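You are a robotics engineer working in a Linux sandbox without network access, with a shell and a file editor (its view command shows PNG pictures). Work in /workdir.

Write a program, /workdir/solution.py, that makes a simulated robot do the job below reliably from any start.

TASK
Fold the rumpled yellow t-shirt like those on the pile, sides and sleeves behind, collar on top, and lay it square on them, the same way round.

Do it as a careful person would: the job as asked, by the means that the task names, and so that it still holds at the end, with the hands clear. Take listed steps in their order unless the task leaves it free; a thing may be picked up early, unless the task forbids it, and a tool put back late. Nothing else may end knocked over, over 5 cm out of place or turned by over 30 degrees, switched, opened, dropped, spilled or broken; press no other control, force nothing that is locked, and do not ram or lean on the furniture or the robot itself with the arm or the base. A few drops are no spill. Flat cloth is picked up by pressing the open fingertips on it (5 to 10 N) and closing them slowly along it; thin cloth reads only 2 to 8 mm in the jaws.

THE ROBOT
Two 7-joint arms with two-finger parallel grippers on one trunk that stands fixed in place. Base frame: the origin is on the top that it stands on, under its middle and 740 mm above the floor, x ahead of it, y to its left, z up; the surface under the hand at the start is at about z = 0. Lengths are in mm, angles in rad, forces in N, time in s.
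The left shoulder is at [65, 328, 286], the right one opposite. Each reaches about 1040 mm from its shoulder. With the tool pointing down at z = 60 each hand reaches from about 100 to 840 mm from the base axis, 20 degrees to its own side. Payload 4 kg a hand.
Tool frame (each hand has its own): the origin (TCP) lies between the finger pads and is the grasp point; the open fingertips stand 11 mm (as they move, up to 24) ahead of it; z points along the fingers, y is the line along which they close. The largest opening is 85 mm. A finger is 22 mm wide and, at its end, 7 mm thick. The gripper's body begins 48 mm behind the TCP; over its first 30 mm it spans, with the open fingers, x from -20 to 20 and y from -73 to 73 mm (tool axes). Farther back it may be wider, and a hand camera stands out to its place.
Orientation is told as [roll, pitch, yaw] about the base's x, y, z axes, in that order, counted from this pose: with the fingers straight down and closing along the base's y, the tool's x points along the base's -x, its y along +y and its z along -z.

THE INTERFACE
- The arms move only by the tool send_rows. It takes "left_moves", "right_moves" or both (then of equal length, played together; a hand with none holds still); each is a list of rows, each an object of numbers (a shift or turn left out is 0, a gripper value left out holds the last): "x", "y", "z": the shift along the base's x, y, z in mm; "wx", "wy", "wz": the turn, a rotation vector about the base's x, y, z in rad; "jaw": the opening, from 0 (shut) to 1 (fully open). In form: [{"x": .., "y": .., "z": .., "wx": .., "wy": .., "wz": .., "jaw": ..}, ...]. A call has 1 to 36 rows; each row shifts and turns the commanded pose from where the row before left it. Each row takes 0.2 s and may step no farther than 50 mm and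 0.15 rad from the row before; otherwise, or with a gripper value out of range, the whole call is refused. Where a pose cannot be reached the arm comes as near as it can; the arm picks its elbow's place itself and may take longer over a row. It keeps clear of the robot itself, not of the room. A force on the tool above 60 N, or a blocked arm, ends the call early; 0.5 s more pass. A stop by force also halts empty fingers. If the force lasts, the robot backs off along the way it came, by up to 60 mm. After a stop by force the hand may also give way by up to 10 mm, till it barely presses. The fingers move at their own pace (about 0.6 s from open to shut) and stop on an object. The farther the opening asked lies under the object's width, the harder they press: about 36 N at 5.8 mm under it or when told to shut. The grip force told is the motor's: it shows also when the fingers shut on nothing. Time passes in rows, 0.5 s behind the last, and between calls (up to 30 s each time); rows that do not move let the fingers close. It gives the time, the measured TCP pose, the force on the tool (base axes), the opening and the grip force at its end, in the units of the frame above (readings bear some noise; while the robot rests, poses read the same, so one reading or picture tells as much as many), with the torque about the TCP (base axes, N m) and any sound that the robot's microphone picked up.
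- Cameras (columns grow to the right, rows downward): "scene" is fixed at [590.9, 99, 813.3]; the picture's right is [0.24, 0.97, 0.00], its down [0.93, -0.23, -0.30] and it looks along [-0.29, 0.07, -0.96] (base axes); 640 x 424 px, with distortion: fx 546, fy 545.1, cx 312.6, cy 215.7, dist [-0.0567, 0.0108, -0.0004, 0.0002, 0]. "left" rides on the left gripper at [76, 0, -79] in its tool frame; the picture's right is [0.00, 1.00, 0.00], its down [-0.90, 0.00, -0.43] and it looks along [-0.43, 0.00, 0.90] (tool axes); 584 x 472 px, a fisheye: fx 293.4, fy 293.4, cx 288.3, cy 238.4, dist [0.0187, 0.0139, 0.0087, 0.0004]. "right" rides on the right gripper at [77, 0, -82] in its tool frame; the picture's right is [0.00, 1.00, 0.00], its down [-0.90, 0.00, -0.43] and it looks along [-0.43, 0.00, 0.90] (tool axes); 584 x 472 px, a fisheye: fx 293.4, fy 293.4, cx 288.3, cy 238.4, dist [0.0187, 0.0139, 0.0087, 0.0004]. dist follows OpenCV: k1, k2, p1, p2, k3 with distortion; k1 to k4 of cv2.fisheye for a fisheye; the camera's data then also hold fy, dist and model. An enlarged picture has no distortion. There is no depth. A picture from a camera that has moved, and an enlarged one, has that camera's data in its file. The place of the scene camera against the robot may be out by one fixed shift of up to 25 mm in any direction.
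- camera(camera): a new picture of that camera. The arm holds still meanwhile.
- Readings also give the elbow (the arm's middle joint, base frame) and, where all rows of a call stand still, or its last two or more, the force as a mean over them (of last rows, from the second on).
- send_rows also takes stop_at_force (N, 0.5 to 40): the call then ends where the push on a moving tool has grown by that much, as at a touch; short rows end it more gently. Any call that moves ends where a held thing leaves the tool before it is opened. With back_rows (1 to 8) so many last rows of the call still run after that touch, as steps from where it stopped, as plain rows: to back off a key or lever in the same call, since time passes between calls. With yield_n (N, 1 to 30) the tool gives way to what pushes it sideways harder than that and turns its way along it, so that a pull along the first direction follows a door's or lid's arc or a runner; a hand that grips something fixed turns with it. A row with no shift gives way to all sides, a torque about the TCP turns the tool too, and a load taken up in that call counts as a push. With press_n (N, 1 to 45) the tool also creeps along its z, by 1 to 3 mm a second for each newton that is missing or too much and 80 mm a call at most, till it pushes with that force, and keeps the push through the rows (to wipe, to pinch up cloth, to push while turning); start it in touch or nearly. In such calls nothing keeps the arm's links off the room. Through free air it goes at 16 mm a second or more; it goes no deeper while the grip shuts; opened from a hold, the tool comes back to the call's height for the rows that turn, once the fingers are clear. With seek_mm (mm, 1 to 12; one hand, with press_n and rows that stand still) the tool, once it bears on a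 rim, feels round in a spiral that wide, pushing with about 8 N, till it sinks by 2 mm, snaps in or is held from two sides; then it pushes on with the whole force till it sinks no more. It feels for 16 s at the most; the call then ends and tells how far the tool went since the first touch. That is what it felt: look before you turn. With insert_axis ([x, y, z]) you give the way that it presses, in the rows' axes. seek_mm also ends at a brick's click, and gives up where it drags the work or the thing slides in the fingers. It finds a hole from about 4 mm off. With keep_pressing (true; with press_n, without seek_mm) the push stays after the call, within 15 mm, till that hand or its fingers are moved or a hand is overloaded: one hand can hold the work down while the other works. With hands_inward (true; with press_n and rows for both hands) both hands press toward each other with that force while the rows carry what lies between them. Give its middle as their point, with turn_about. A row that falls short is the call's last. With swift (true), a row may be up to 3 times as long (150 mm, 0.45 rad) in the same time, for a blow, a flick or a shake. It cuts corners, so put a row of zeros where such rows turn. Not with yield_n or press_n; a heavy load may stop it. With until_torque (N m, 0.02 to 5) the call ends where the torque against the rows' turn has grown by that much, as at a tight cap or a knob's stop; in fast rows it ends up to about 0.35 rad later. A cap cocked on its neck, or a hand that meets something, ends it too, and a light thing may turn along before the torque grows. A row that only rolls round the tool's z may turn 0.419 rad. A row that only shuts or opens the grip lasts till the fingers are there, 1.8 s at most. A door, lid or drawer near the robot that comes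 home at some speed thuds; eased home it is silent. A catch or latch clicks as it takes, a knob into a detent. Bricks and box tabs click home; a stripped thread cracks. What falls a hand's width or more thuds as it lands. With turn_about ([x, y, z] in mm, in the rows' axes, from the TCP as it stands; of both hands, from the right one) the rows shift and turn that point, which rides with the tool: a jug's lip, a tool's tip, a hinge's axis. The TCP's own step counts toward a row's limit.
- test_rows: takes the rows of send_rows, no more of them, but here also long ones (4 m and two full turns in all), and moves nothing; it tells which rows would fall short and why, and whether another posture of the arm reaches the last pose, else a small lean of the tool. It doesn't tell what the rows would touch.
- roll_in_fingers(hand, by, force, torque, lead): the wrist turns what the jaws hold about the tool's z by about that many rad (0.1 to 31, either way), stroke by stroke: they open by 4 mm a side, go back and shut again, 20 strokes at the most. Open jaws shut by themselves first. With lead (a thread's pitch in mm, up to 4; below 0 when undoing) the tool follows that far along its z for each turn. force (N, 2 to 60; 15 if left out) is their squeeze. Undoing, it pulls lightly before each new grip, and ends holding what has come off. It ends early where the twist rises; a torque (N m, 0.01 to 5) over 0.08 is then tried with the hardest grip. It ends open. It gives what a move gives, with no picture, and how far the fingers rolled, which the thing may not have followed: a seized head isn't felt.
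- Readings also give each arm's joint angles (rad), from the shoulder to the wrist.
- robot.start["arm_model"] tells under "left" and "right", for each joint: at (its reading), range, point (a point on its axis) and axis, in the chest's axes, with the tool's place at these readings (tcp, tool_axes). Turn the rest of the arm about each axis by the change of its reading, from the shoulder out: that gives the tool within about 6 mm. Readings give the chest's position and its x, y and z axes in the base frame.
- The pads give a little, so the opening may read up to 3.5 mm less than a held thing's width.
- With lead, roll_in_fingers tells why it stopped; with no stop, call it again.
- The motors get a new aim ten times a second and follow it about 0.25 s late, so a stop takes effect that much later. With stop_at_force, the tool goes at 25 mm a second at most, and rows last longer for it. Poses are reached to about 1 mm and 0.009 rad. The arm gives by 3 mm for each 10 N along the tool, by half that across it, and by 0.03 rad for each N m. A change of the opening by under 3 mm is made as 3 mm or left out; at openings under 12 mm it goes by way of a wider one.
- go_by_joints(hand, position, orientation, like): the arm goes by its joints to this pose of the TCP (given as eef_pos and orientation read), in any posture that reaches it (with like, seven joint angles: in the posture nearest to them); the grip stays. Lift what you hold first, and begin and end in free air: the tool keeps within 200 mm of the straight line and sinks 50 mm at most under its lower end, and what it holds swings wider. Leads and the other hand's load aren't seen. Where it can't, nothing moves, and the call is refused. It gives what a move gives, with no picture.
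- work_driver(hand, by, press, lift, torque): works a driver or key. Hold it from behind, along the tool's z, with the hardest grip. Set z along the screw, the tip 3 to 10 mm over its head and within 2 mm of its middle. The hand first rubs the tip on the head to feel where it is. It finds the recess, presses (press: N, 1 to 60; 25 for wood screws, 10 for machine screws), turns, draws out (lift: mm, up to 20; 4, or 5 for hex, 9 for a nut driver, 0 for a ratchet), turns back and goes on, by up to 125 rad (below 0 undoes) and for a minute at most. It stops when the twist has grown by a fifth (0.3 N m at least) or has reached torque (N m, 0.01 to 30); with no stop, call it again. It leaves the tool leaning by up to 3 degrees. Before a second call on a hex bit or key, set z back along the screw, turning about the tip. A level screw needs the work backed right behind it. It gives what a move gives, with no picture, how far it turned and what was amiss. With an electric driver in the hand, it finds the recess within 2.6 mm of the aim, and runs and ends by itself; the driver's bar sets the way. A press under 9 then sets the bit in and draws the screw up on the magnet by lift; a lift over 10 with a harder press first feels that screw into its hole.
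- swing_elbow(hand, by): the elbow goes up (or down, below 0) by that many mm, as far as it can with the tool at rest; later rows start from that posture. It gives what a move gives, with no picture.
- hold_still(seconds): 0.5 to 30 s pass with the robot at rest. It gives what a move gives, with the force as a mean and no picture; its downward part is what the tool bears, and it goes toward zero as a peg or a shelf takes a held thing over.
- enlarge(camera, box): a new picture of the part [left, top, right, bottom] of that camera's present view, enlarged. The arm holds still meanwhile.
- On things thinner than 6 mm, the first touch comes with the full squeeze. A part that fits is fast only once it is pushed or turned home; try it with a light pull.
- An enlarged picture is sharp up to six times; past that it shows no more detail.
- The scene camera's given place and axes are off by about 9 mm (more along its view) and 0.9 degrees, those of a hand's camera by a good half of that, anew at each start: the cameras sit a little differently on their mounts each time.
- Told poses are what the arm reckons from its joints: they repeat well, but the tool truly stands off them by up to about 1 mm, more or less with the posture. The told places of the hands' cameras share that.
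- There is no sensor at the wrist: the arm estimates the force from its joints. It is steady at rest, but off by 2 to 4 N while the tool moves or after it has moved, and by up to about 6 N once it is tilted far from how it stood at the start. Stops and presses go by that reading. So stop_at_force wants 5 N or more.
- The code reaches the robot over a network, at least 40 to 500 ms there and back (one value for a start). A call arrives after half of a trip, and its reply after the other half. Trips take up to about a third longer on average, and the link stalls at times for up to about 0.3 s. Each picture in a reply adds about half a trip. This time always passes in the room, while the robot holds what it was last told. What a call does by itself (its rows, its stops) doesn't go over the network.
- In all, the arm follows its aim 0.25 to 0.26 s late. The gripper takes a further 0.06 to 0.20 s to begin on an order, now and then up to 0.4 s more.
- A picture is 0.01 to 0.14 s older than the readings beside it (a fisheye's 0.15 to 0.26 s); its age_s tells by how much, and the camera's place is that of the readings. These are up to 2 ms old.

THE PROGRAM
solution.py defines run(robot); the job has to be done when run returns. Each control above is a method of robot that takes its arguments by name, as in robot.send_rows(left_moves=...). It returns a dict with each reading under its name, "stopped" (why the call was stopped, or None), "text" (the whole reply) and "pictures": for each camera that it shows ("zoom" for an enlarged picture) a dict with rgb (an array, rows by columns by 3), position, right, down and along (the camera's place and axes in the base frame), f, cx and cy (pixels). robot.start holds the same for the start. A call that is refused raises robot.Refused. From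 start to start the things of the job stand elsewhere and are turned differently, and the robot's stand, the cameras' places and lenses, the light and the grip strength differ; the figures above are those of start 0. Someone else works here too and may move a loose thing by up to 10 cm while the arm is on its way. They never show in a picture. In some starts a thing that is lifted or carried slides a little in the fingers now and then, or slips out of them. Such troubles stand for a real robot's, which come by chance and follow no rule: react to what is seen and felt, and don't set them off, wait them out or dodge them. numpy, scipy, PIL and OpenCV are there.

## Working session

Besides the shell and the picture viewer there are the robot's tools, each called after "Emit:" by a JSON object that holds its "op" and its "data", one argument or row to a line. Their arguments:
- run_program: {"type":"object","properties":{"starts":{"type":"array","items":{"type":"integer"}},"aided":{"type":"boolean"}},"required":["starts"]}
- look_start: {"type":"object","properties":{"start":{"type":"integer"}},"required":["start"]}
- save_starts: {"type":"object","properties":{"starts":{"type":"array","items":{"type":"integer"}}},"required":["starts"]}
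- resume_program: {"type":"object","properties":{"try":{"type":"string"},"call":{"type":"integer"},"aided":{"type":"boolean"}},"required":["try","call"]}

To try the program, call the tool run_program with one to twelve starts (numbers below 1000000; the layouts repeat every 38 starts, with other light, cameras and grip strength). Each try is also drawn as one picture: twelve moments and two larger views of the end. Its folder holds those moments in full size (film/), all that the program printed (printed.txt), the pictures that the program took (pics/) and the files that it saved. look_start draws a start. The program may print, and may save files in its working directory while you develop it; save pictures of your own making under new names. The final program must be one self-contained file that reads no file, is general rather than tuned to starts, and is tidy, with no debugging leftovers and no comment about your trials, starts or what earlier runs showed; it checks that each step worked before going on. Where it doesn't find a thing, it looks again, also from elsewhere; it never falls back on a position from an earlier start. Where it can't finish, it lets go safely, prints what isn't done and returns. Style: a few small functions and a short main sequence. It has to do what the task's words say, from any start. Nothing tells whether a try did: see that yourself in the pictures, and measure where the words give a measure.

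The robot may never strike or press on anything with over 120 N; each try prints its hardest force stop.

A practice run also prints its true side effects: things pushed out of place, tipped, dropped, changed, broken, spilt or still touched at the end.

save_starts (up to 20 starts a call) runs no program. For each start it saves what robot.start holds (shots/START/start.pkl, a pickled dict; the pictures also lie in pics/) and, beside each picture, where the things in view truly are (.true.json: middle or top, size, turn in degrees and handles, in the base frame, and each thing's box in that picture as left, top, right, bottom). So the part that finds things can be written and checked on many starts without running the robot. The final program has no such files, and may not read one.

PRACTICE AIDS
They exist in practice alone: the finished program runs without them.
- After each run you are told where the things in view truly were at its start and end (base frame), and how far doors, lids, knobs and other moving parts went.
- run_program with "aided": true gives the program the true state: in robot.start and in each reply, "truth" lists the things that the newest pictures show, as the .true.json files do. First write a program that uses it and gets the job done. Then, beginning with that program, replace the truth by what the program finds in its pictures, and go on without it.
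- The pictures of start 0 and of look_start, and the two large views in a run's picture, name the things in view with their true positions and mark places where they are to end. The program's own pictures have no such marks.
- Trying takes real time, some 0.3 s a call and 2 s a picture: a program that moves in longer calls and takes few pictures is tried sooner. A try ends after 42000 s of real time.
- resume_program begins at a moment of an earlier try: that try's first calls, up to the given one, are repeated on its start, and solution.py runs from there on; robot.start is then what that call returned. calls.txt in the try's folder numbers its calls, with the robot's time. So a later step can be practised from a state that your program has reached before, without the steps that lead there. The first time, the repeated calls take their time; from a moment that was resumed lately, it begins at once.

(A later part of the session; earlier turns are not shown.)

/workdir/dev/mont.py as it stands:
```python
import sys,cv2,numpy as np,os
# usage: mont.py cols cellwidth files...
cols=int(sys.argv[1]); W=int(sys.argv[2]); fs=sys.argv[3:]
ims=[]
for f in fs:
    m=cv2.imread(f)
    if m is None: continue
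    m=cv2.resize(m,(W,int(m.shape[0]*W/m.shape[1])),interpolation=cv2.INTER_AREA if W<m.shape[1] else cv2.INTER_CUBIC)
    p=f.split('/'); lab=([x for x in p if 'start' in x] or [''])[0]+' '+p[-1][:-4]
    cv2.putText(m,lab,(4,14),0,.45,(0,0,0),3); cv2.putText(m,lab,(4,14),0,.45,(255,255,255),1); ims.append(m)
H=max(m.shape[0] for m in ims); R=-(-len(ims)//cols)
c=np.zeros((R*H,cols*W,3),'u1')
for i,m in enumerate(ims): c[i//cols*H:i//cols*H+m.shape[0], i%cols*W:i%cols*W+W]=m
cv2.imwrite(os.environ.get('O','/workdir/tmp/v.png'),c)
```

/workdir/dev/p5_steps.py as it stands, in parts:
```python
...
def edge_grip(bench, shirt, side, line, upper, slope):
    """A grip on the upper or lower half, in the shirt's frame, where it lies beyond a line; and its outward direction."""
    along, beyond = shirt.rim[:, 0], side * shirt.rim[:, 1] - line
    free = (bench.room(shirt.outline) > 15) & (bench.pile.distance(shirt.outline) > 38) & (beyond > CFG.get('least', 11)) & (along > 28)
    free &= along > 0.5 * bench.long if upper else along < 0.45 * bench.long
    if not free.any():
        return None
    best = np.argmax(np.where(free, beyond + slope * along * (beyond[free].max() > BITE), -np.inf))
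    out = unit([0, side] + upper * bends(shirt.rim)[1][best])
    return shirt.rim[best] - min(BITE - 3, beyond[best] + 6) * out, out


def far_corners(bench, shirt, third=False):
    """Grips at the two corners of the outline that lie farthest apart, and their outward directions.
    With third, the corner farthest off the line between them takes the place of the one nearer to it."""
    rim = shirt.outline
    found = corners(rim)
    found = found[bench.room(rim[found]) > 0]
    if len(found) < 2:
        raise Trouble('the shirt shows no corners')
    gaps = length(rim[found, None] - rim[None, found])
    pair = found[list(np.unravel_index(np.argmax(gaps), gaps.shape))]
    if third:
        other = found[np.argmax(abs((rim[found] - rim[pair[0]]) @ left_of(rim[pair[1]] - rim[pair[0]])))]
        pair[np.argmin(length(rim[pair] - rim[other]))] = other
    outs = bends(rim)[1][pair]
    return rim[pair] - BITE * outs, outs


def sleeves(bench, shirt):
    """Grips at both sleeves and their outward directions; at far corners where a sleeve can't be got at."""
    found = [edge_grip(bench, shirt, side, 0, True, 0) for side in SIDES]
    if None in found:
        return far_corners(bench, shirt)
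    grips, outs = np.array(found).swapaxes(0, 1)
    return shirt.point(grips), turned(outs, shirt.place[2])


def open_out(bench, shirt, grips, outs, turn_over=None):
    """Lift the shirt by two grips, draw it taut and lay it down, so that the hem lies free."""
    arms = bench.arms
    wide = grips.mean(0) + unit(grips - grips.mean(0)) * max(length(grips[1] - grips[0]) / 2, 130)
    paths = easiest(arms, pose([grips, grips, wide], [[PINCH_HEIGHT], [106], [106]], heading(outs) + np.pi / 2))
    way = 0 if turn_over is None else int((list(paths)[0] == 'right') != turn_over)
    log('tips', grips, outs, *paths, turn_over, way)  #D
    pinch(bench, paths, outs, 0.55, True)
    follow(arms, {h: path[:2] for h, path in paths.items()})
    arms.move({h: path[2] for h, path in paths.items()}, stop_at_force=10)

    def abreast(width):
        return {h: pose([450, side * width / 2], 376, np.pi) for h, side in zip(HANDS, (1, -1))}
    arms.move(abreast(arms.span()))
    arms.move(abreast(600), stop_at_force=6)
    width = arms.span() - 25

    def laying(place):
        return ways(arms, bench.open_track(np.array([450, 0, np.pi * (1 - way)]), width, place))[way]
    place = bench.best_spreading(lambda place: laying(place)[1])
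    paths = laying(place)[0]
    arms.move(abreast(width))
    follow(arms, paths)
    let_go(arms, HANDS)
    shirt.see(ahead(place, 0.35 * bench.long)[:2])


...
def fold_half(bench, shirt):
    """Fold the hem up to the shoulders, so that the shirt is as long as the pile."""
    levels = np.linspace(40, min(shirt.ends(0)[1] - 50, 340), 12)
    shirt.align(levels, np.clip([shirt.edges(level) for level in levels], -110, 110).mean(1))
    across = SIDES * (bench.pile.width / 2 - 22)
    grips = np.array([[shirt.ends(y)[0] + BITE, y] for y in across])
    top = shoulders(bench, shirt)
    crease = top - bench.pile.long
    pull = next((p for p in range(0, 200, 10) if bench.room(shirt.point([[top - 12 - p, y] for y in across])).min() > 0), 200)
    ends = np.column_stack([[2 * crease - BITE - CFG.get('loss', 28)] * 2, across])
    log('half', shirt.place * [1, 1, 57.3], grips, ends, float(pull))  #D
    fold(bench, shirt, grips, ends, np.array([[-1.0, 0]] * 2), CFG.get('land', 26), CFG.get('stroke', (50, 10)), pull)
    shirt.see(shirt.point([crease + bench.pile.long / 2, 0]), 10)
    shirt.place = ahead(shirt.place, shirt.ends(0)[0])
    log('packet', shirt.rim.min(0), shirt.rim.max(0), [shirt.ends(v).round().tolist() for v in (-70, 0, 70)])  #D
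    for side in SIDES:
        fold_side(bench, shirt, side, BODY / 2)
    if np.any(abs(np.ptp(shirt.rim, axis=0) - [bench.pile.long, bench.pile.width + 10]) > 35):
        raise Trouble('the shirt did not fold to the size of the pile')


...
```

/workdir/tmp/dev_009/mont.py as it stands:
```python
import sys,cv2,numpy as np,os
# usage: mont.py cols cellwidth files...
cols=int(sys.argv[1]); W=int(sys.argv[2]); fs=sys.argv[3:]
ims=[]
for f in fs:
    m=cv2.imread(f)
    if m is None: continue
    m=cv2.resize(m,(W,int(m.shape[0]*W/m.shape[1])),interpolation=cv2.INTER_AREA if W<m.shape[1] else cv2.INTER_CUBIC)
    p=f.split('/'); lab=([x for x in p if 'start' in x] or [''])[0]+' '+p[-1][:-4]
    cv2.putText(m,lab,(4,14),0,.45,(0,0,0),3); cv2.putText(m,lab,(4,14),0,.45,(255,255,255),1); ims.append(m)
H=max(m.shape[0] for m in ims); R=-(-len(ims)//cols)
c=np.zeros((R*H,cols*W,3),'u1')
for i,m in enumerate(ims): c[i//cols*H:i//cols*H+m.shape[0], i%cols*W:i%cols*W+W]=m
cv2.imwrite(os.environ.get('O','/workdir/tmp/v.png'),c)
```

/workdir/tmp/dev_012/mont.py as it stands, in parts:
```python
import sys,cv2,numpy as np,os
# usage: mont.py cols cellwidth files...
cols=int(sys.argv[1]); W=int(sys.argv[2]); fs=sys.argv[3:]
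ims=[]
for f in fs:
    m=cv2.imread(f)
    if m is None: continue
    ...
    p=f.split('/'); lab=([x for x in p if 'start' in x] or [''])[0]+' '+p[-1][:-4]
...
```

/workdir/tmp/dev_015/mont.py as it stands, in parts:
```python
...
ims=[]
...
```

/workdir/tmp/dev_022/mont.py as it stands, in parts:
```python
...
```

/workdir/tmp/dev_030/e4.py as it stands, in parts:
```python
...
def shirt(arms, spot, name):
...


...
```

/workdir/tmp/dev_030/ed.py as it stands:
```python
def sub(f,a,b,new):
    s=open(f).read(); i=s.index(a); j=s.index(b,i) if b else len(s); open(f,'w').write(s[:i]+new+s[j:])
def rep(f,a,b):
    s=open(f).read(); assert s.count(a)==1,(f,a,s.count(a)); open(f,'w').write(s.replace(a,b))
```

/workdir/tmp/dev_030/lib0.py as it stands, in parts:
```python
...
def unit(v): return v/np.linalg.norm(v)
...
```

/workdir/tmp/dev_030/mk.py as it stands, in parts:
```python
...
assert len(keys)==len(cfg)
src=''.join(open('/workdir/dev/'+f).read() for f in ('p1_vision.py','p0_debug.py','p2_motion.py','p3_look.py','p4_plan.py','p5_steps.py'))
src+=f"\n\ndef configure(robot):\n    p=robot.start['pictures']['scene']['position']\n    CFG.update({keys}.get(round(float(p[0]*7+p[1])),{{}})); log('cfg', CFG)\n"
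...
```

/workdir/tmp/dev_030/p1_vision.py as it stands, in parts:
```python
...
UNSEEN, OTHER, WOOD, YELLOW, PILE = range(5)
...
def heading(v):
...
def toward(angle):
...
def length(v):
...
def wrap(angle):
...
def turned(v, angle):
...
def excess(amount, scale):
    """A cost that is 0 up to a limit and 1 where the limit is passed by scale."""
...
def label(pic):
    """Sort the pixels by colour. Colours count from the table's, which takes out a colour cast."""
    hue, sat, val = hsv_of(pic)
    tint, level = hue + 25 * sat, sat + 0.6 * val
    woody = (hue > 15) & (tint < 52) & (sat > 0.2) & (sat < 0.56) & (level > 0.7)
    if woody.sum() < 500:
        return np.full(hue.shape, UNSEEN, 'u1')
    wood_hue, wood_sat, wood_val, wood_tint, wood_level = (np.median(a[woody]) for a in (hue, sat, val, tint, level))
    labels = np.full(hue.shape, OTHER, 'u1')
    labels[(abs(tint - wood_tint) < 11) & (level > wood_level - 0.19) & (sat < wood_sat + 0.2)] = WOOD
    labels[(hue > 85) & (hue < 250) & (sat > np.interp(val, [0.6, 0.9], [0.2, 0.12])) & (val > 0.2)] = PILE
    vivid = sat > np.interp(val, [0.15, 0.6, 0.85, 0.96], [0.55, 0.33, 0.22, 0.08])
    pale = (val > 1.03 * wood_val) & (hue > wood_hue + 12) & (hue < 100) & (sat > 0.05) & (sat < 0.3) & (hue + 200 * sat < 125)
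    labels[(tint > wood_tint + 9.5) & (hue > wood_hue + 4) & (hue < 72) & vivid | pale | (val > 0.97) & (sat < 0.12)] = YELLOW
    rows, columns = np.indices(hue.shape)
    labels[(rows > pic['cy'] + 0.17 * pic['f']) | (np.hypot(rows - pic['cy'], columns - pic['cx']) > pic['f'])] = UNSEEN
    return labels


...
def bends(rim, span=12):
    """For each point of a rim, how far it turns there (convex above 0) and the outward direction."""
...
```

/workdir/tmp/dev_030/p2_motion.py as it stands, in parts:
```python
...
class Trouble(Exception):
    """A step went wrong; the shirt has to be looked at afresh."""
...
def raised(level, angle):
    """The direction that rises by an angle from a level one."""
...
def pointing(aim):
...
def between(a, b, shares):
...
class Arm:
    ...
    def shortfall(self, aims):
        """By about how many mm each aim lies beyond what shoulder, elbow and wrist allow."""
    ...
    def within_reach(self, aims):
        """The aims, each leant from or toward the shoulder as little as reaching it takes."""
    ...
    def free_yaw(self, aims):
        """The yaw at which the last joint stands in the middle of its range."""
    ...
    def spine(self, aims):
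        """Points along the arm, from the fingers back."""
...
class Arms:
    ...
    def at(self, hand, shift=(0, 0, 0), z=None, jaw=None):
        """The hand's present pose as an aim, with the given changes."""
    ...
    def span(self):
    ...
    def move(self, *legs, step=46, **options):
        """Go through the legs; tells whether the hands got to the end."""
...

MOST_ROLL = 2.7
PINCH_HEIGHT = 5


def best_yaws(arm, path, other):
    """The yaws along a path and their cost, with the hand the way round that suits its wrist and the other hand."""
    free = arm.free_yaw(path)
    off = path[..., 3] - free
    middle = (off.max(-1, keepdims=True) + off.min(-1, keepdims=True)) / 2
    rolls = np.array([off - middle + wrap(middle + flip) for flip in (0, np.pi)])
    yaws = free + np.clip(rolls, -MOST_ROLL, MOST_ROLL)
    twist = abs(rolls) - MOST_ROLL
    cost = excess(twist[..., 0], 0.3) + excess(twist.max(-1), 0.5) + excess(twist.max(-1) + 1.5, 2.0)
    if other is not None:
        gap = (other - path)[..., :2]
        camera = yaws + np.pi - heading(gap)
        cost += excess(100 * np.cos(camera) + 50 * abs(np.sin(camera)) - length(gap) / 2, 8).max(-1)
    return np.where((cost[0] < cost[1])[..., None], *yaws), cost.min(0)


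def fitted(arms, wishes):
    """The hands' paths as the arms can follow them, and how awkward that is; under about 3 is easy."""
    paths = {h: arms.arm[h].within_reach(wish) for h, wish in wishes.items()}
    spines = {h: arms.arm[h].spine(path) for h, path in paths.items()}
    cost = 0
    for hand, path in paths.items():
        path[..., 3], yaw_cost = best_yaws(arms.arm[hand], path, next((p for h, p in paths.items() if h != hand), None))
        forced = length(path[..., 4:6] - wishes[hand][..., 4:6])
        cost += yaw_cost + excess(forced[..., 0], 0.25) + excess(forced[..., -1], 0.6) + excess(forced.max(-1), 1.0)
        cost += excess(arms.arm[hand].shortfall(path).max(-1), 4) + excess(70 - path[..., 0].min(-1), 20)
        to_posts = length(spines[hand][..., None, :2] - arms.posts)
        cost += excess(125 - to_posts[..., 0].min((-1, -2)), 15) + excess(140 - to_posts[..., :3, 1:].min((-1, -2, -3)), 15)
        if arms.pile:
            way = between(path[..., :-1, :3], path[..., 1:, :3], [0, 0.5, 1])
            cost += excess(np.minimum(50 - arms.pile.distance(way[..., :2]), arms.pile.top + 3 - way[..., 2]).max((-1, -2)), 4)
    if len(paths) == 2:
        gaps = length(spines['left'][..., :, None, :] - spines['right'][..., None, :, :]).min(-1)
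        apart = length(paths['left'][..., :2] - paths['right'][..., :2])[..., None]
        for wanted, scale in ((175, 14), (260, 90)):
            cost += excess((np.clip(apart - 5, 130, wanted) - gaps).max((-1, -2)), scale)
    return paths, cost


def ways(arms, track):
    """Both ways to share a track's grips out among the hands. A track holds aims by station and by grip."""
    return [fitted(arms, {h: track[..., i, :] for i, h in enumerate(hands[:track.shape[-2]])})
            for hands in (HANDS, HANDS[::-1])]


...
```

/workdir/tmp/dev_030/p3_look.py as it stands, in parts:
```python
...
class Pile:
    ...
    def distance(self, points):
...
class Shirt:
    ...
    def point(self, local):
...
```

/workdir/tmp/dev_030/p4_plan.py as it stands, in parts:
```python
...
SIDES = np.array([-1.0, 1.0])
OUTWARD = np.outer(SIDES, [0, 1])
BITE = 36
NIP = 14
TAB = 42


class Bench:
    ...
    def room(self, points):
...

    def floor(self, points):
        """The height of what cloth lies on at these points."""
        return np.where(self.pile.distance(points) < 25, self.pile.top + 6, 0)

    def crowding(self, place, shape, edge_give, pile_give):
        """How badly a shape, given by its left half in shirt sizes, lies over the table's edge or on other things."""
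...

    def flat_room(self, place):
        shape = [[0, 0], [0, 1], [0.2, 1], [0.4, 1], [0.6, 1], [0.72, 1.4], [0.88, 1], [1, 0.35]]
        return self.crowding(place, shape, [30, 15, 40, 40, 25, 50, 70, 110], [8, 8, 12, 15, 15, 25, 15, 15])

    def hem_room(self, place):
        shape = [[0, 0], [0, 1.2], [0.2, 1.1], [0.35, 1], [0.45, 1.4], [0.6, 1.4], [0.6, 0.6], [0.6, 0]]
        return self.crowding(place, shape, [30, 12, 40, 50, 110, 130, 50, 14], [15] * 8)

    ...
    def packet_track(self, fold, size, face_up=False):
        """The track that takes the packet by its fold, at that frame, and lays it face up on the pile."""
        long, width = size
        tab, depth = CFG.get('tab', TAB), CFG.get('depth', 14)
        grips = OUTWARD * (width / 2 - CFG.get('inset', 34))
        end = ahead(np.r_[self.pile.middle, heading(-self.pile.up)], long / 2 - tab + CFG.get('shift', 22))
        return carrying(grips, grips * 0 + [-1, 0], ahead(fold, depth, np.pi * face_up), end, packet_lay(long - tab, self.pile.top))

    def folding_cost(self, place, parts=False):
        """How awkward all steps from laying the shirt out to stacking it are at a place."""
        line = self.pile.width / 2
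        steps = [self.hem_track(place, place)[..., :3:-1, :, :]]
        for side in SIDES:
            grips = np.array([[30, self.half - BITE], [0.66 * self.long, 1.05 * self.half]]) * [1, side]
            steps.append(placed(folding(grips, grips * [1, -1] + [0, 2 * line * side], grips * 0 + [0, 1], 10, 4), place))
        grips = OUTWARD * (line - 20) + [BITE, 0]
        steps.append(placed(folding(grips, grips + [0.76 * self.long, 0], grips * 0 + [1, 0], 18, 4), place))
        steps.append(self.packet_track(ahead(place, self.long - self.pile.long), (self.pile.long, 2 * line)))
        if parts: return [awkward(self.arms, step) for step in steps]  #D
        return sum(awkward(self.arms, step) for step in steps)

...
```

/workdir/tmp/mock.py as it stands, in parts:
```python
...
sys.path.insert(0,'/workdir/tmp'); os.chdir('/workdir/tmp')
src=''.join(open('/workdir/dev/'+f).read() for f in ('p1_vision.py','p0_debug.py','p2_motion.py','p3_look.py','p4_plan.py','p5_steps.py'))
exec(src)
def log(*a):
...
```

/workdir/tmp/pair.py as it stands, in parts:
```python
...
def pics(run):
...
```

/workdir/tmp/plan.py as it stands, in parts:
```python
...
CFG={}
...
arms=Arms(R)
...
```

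View /workdir/tmp/v.png

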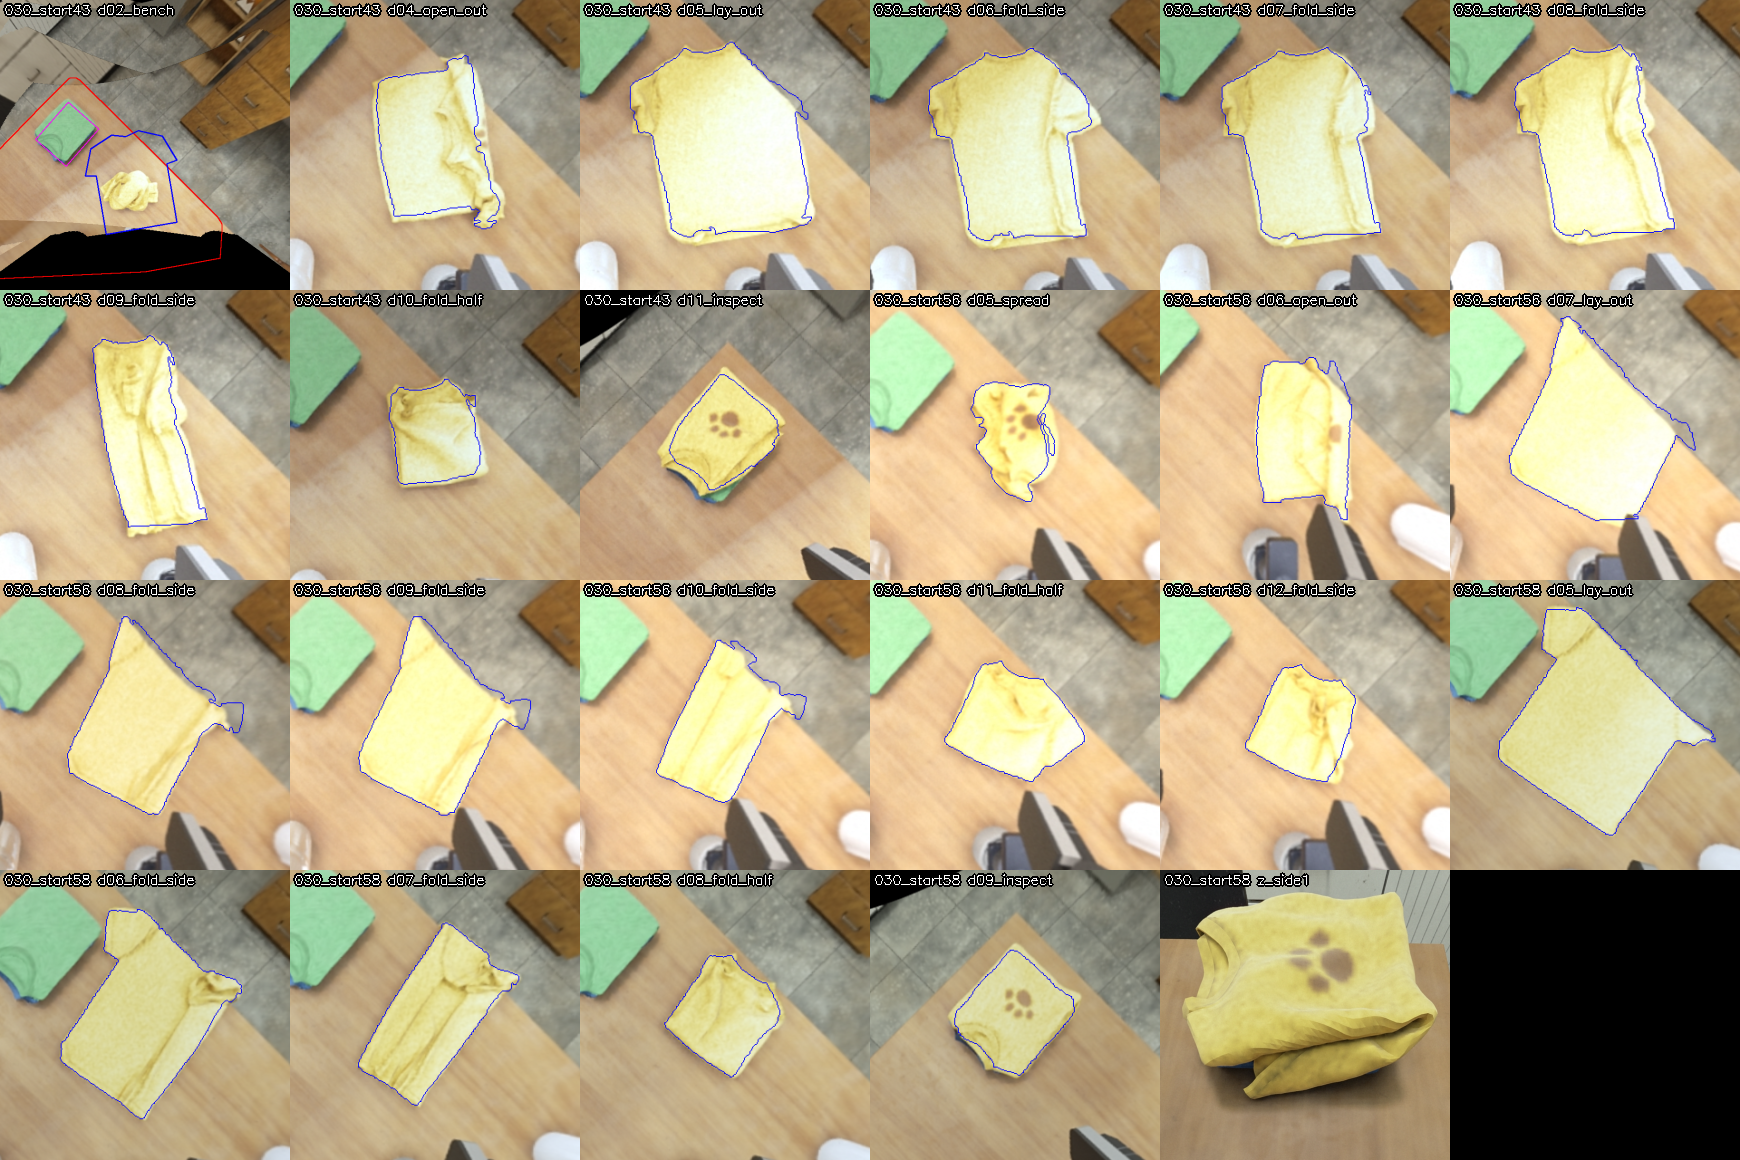

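```bash
cd /workdir/runs; grep -E "^(hem|tips|print|place|flat|pile|TROUBLE)" 030_start57/log.txt | cut -c1-170; python3 ../dev/mont.py 6 290 $(ls 030_start57/d*.png | sed -n '2,22p') 030_start56/d04*.png
```

```text
pile [291.26, 399.23] 184.07 220.34 44.0 -133.6
place [237.33, -20.5, 13.18] room 0.0 total 7.56
hem 0 [0.0, 0.0, 0.0] [0.0, 0.0] 679.95
tips [[649.12, 140.87], [473.32, 166.47]] [[0.72, -0.69], [-0.98, 0.19]] right left None 0
place [311.1, -130.39, 82.14] room 0.0 total 4.66
hem 0.64 [386.14, -13.4, 100.51] [-71.85, 167.94] 166.99
tips [[507.52, 54.03], [178.0, 97.52]] [[1.0, 0.04], [-0.97, 0.24]] right left None 0
place [320.46, -127.25, 82.94] room 0.0 total 4.78
hem 0.95 [309.23, -111.07, 73.51] [-136.79, 138.09] 249.83
tips [[539.05, 60.02], [333.91, 81.07]] [[0.99, -0.14], [-0.58, 0.82]] right left False 1
place [509.51, -37.26, -2.86] room 0.0 total 0.92
hem 0 [309.23, -111.07, 73.51] [-461.18, -395.94] 305.21
tips [[750.44, -137.89], [756.78, 42.98]] [[0.35, -0.94], [-0.56, 0.83]] right left None 0
place [307.63, 64.99, -88.62] room 0.0 total 4.18
hem 0.75 [274.18, -189.4, 88.51] [-84.66, 169.47] 206.38
tips [[113.04, -76.43], [316.58, -17.45]] [[-0.18, -0.98], [0.4, 0.91]] right left None 0
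place [327.6, -123.47, 82.89] room 0.0 total 5.17
hem 0.79 [160.69, -16.43, 27.0] [-143.29, 130.62] 418.79
tips [[537.7, 94.77], [140.7, 88.25]] [[1.0, -0.03], [-0.79, 0.61]] right left None 0
place [344.11, -115.42, 83.88] room 0.0 total 5.99
hem 0.85 [474.89, -15.93, 114.01] [-116.9, 165.85] 275.63
tips [[326.48, -34.01], [588.26, 71.54]] [[-0.43, -0.9], [0.83, 0.56]] right left None 0
place [315.44, -128.31, 82.4] room 0.0 total 4.63
hem 0.78 [185.3, -11.55, 19.5] [-135.99, 101.92] 376.66
tips [[527.05, 65.4], [180.12, 101.54]] [[0.71, -0.7], [-0.97, 0.23]] right left None 0
place [328.83, -126.43, 82.4] room 0.0 total 5.17
hem 0.95 [342.54, -123.88, 84.01] [-154.27, 154.67] 258.13
pile [291.36, 398.98] 185.01 220.84 44.0 -133.15
hemcost 3.24
hem 0.94 [222.25, -30.26, 13.5] [-155.78, 157.74] 432.17
print 1380.0
tips [[551.57, -132.0], [459.77, 198.43]] [[0.28, -0.96], [-0.32, 0.95]] right left True 0
place [317.96, -126.95, 83.17] room 0.0 total 4.64
hem 0.92 [344.83, -128.0, 90.01] [-154.51, 150.83] 254.0
pile [291.51, 400.05] 184.62 219.69 44.0 -133.26
hemcost 10.76
hem 0.94 [224.43, -20.12, 16.5] [-159.69, 158.78] 436.13
print 0.0
flat [223.9, -18.89, 14.61] [-159.05, 160.13] [0.0, 422.77] 436.62
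pile [291.08, 400.18] 184.76 220.79 44.0 -132.51
```

View /workdir/tmp/v.png

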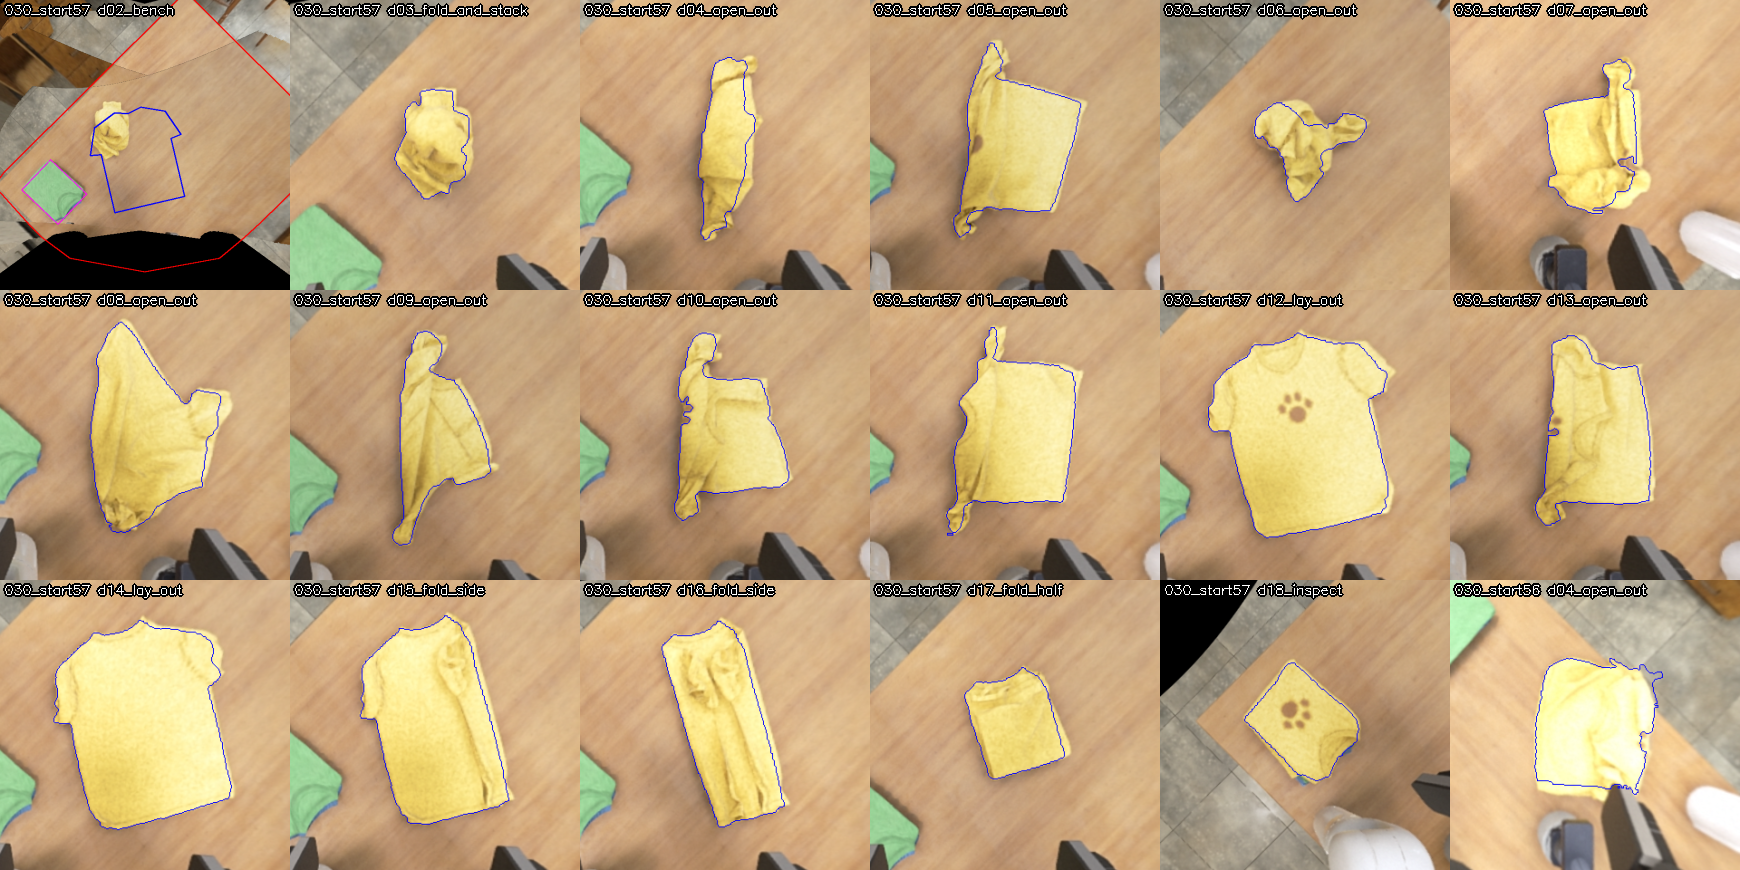

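```bash
cd /workdir/tmp; cat > lab.py <<'E'
import sys
from pair import *
COL=np.array([[0,0,0],[128,128,128],[60,100,160],[0,255,255],[0,200,0]],'u1')
rows=[]
for spec in sys.argv[1:]:
    run,i=spec.split(':'); pr=pics(run)[int(i)]
    rows.append(np.hstack([x for p in pr for x in (p['rgb'][...,::-1],COL[p['labels']])]))
im=np.vstack(rows); cv2.imwrite('v.png',cv2.resize(im,None,fx=.78,fy=.78,interpolation=cv2.INTER_AREA))
E
python3 - <<'E'
from pair import *
for r in ('030_start43','030_start56'): print([p[0]['name'] for p in pics(r)][:22])
E
python3 lab.py 030_start43:12 030_start56:7 030_start56:11
```

```text
['006', '010', '028', '032', '036', '043', '047', '054', '078', '082', '101', '114', '127', '140', '153', '166', '169', '182']
['006', '010', '028', '032', '035', '043', '050', '057', '081', '105', '108', '131', '134', '149', '163', '175', '187', '200', '212', '215', '227', '241']
```

View /workdir/tmp/v.png

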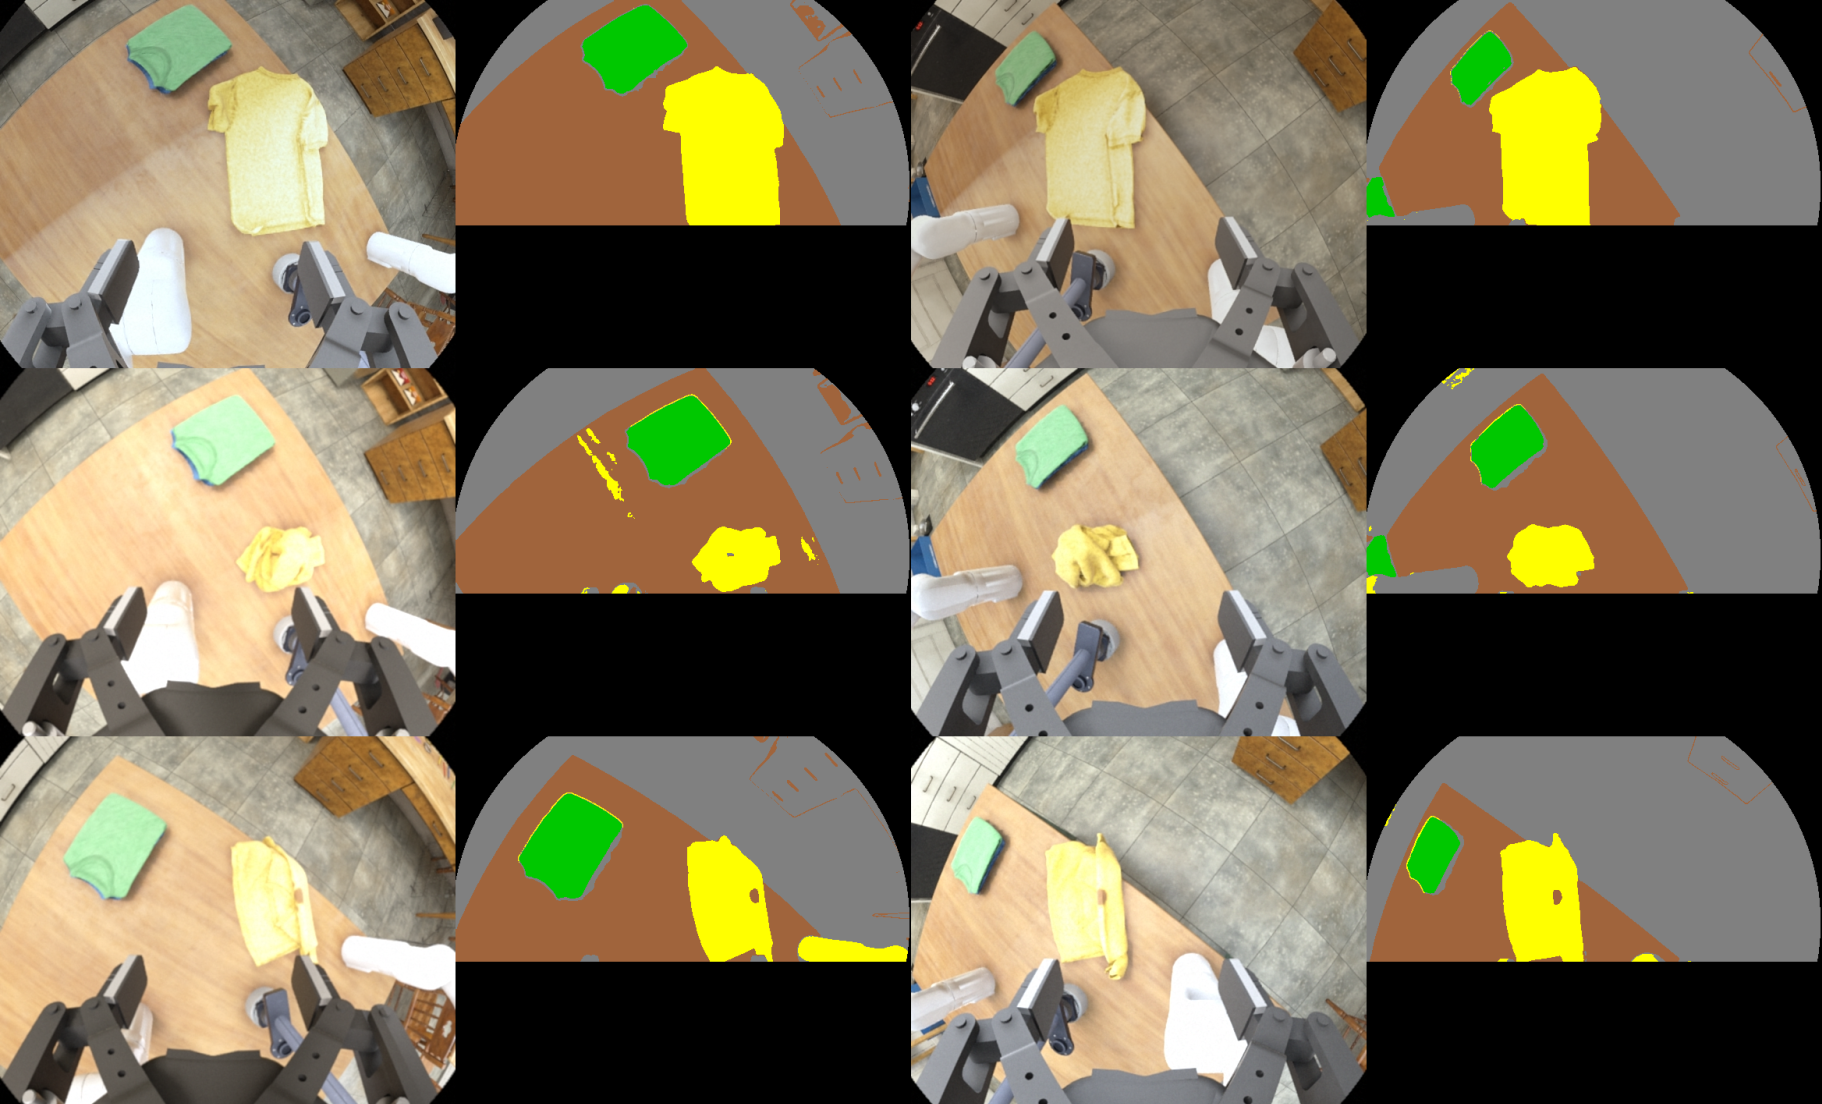

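```bash
cd /workdir/dev; python3 - <<'E'
from ed import *
sub('p1_vision.py',"    rows, columns = np.indices","    return labels","""    down, aside = abs(np.indices(hue.shape)[0]) - pic['cy'], abs(np.indices(hue.shape)[1] - pic['cx'])
    fingers = down > pic['f'] * np.where(abs(aside / pic['f'] - 0.38) < 0.14, 0.17, 0.3)
    labels[fingers | (np.hypot(down, aside) > pic['f'])] = UNSEEN
""")
rep('p1_vision.py',"    down, aside = abs(np.indices(hue.shape)[0]) - pic['cy'], abs(np.indices(hue.shape)[1] - pic['cx'])\n    fingers = down > pic['f'] * np.where(abs(aside / pic['f'] - 0.38) < 0.14, 0.17, 0.3)\n    labels[fingers | (np.hypot(down, aside) > pic['f'])] = UNSEEN",
"    rows, columns = np.indices(hue.shape)\n    down, aside = (rows - pic['cy']) / pic['f'], abs(columns - pic['cx']) / pic['f']\n    gripper = down > np.where(abs(aside - 0.38) < 0.14, 0.17, 0.3)\n    labels[gripper | (np.hypot(down, aside) > 1)] = UNSEEN")
rep('p2_motion.py',"MOST_ROLL = 2.7\n","MOST_ROLL = 2.8\n")
sub('p2_motion.py',"def best_yaws","def ways",'''def best_yaws(arm, path, other):
    """The yaws along a path and their cost, with the hand the way round that suits its wrist and
    keeps its camera off the table and off the other hand, which is given as points along it."""
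    free = arm.free_yaw(path)
    off = path[..., 3] - free
    middle = (off.max(-1, keepdims=True) + off.min(-1, keepdims=True)) / 2
    rolls = np.array([off - middle + wrap(middle + flip) for flip in (0, np.pi)])
    twist = rolls - np.clip(rolls, -MOST_ROLL, MOST_ROLL)
    yaws = free + np.clip(rolls - twist[..., :1], -MOST_ROLL, MOST_ROLL)
    cost = excess(abs(twist[..., 0]), 0.5) + excess(abs(twist).max(-1), 0.6) + excess(abs(rolls).max(-1) - 1.2, 2)
    fingers, level = pointing(path), raised(-toward(yaws), 0 * yaws)
    aside = level - np.sum(level * fingers, -1, keepdims=True) * (fingers - [0, 0, 1]) / (1 - fingers[..., 2:])
    camera = path[..., :3] - 105 * fingers + 76 * aside
    cost += excess(45 - camera[..., 2].min(-1), 6)
    if other is not None:
        cost += excess(115 - length(camera[..., None, :] - other).min((-1, -2)), 10)
    return np.where((cost[0] < cost[1])[..., None], *yaws), cost.min(0)


def fitted(arms, wishes):
    """The hands' paths as the arms can follow them, and how awkward that is; under about 3 is easy."""
    paths = {h: arms.arm[h].within_reach(wish) for h, wish in wishes.items()}
    spines = {h: arms.arm[h].spine(path) for h, path in paths.items()}
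    cost = 0
    for hand, path in paths.items():
        path[..., 3], yaw_cost = best_yaws(arms.arm[hand], path, next((s[..., :2, :] for h, s in spines.items() if h != hand), None))
        forced = length(path[..., 4:6] - wishes[hand][..., 4:6])
        cost += yaw_cost + excess(forced[..., 0], 0.25) + excess(forced[..., -1], 0.6) + excess(forced.max(-1), 1.0)
        cost += excess(arms.arm[hand].shortfall(path).max(-1), 4) + excess(70 - path[..., 0].min(-1), 20)
        to_posts = length(spines[hand][..., None, :2] - arms.posts)
        cost += excess(125 - to_posts[..., 0].min((-1, -2)), 15) + excess(140 - to_posts[..., :3, 1:].min((-1, -2, -3)), 15)
        if arms.pile:
            way = between(path[..., :-1, :3], path[..., 1:, :3], [0, 0.5, 1])
            cost += excess(np.minimum(50 - arms.pile.distance(way[..., :2]), arms.pile.top + 3 - way[..., 2]).max((-1, -2)), 4)
    if len(paths) == 2:
        gaps = length(spines['left'][..., :, None, :] - spines['right'][..., None, :, :]).min(-1)
        apart = length(paths['left'][..., :2] - paths['right'][..., :2])[..., None]
        for wanted, scale in ((175, 14), (260, 90)):
            cost += excess((np.clip(apart - 5, 125, wanted) - gaps).max((-1, -2)), scale)
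    return paths, cost


''')
E
git diff --stat 2>/dev/null; grep -n "camera = yaws" /workdir/tmp/dev_030/p2_motion.py
```

```text
223:        camera = yaws + np.pi - heading(gap)
```

```bash
cd /workdir/dev; python3 - <<'E'
from ed import *
sub('p2_motion.py',"    fingers, level = pointing(path)","    return np.where((cost[0]","""    if other is not None:
        gap = (other - path)[..., :2]
        camera = yaws + np.pi - heading(gap)
        cost += excess(100 * np.cos(camera) + 50 * abs(np.sin(camera)) - length(gap) / 2, 8).max(-1)
""")
sub('p2_motion.py','    """The yaws along a path and their cost',"    free = arm.free_yaw(path)",'    """The yaws along a path and their cost, with the hand the way round that suits its wrist and the other hand."""\n')
rep('p2_motion.py',"next((s[..., :2, :] for h, s in spines.items() if h != hand), None)","next((p for h, p in paths.items() if h != hand), None)")
sub('p4_plan.py',"    def flat_room","    def hem_room","""    def flat_room(self, place):
        shape = [[0, 0], [0, 1], [0.2, 1], [0.4, 1], [0.6, 1], [0.68, 1.25], [0.76, 1.4], [0.88, 1], [1, 0.35]]
        return self.crowding(place, shape, [30, 15, 40, 40, 25, 9, 70, 70, 110], [8, 8, 12, 15, 15, 25, 25, 15, 15])

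""")
rep('p4_plan.py',"TAB = 42\n","TAB = 42\nINSET = 34\n")
rep('p4_plan.py',"CFG.get('inset', 34)","INSET")
rep('p4_plan.py',"grips = OUTWARD * (line - 20) + [BITE, 0]","grips = OUTWARD * (line - INSET) + [BITE, 0]")
rep('p5_steps.py',"across = SIDES * (bench.pile.width / 2 - 22)","across = SIDES * (bench.pile.width / 2 - CFG.get('hinset', INSET))")
sub('p5_steps.py',"def sleeves","def open_out",'''def sleeves(bench, shirt):
    """Grips at both sleeves and their outward directions; at far corners where a sleeve can't be got at."""
    rim = shirt.rim
    free = bench.clear(shirt.outline) & (rim[:, 0] > 110)
    tips = [np.argmax(np.where(free, side * rim[:, 1] + 0.2 * rim[:, 0], -np.inf)) for side in SIDES]
    if np.ptp(rim[tips, 1]) < 1.7 * bench.half:
        return far_corners(bench, shirt)
    outs = unit(OUTWARD + bends(rim)[1][tips])
    return shirt.point(rim[tips] - BITE * outs), turned(outs, shirt.place[2])


''')
rep('p5_steps.py',"free = (bench.room(shirt.outline) > 15) & (bench.pile.distance(shirt.outline) > 38) & (beyond","free = bench.clear(shirt.outline) & (beyond")
rep('p5_steps.py',"found = found[bench.room(rim[found]) > 0]","found = found[(bench.room(rim[found]) > 0) & (abs(bench.pile.distance(rim[found])) > 30)]")
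rep('p4_plan.py',"    def floor(self",'''    def clear(self, points):
        """Whether cloth at these points can be pinched, away from the table's edge and the pile."""
        return (self.room(points) > 15) & (self.pile.distance(points) > 38)

    def floor(self''')
rep('p5_steps.py',"""    way = 0 if turn_over is None else int((list(paths)[0] == 'right') != turn_over)
    log('tips', grips, outs, *paths, turn_over, way)  #D
""","""    log('tips', grips, outs, *paths, turn_over)  #D
""")
rep('p5_steps.py',"""    arms.move({h: path[2] for h, path in paths.items()}, stop_at_force=10)
""","""    arms.move({h: path[2] for h, path in paths.items()}, stop_at_force=10)
    if arms.span() < 200:
        raise Trouble('the hands hold too little of the shirt between them')
    way = 0 if turn_over is None else int((list(paths)[0] == 'right') != turn_over)
""")
E
grep -h -A6 "^tips" ../runs/030_*/log.txt ../runs/023_*/log.txt | grep "open_out" | grep stopped | cut -c1-200 | head -20
cd ../tmp; for n in 18 2 5 20 37 11 23 25; do echo == $n; python3 mock.py $n | grep -E "^(place|costs|CRASH)" | cut -c1-300 | head -3; done
```

```text
  open_out[2] t=155.0 r=1238 l:[274, -184, 128] F[-6, 4, -1] w4.4 q-0.6,-2.1 r:[99, -154, 130] F[7, -1, 2] w2.9 q-0.6,0.1 stopped in row 2 (right hand): the force on the tool changed by as much as was
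  open_out[13] t=157.8 r=1309 l:[431, -57, 320] F[-2, -1, 0] w3.9 q-0.8,-1.3 r:[316, -88, 312] F[-1, 1, 0] w2.1 q-0.3,-0.3 stops so far: 1 stopped in row 11 (left hand): the arm was blocked (hand on t
  open_out[2] t=199.9 r=1908 l:[181, 12, 130] F[7, -1, 1] w4.4 q-0.6,2.3 r:[396, -70, 128] F[-5, 3, 1] w4.4 q-0.4,-2.5 stops so far: 4, the hardest at 66 N stopped in row 2 (right hand): the force on 
  open_out[2] t=377.5 r=2502 l:[176, -46, 130] F[6, 0, 0] w4.8 q-0.4,0.6 r:[388, -68, 129] F[-5, 0, 1] w3.9 q-0.1,0.1 stopped in row 2 (left hand): the force on the tool changed by as much as was aske
  open_out[2] t=100.8 r=295 l:[503, -25, 128] F[-4, -3, 0] w3.3 q-0.3,-1.8 r:[326, -178, 131] F[4, 2, -1] w3.5 q-0.6,-1.8 stopped in row 2 (left hand): the force on the tool changed by as much as was 
== 18
place [189.09, 141.93, -41.87] room 13.04 total 49.55
costs [24.2, 0.03, 0.02, 6.04, 6.23]
== 2
place [245.98, 143.99, -43.17] room 6.63 total 19.54
costs [4.12, 0.01, 0.02, 5.03, 3.73]
== 5
place [243.51, 214.93, -42.81] room 6.42 total 21.54
costs [6.13, 0.03, 0.06, 5.5, 3.41]
== 20
place [245.98, 63.29, -43.49] room 6.52 total 18.76
costs [3.11, 0.01, 0.01, 4.51, 4.59]
== 37
place [251.82, 182.98, -35.84] room 4.09 total 13.22
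costs [2.32, 0.02, 0.02, 3.79, 2.99]
== 11
place [150.46, 7.45, -10.35] room 2.9 total 9.47
costs [2.73, 0.32, 0.28, 1.6, 1.65]
== 23
== 25Traceback (most recent call last):
  File "/workdir/tmp/mock.py", line 31, in <module>
    n=int(sys.argv[1]); key=[k for k,v in plan.lay.items() if v==n][0]; room,pl=plan.world(*key); d=plan.L[n]
                            ~~~~~~~~~~~~~~~~~~~~~~~~~~~~~~~~~~~~~~~^^^
IndexError: list index out of range
Traceback (most recent call last):
  File "/workdir/tmp/mock.py", line 31, in <module>
    n=int(sys.argv[1]); key=[k for k,v in plan.lay.items() if v==n][0]; room,pl=plan.world(*key); d=plan.L[n]
                            ~~~~~~~~~~~~~~~~~~~~~~~~~~~~~~~~~~~~~~~^^^
IndexError: list index out of range
```

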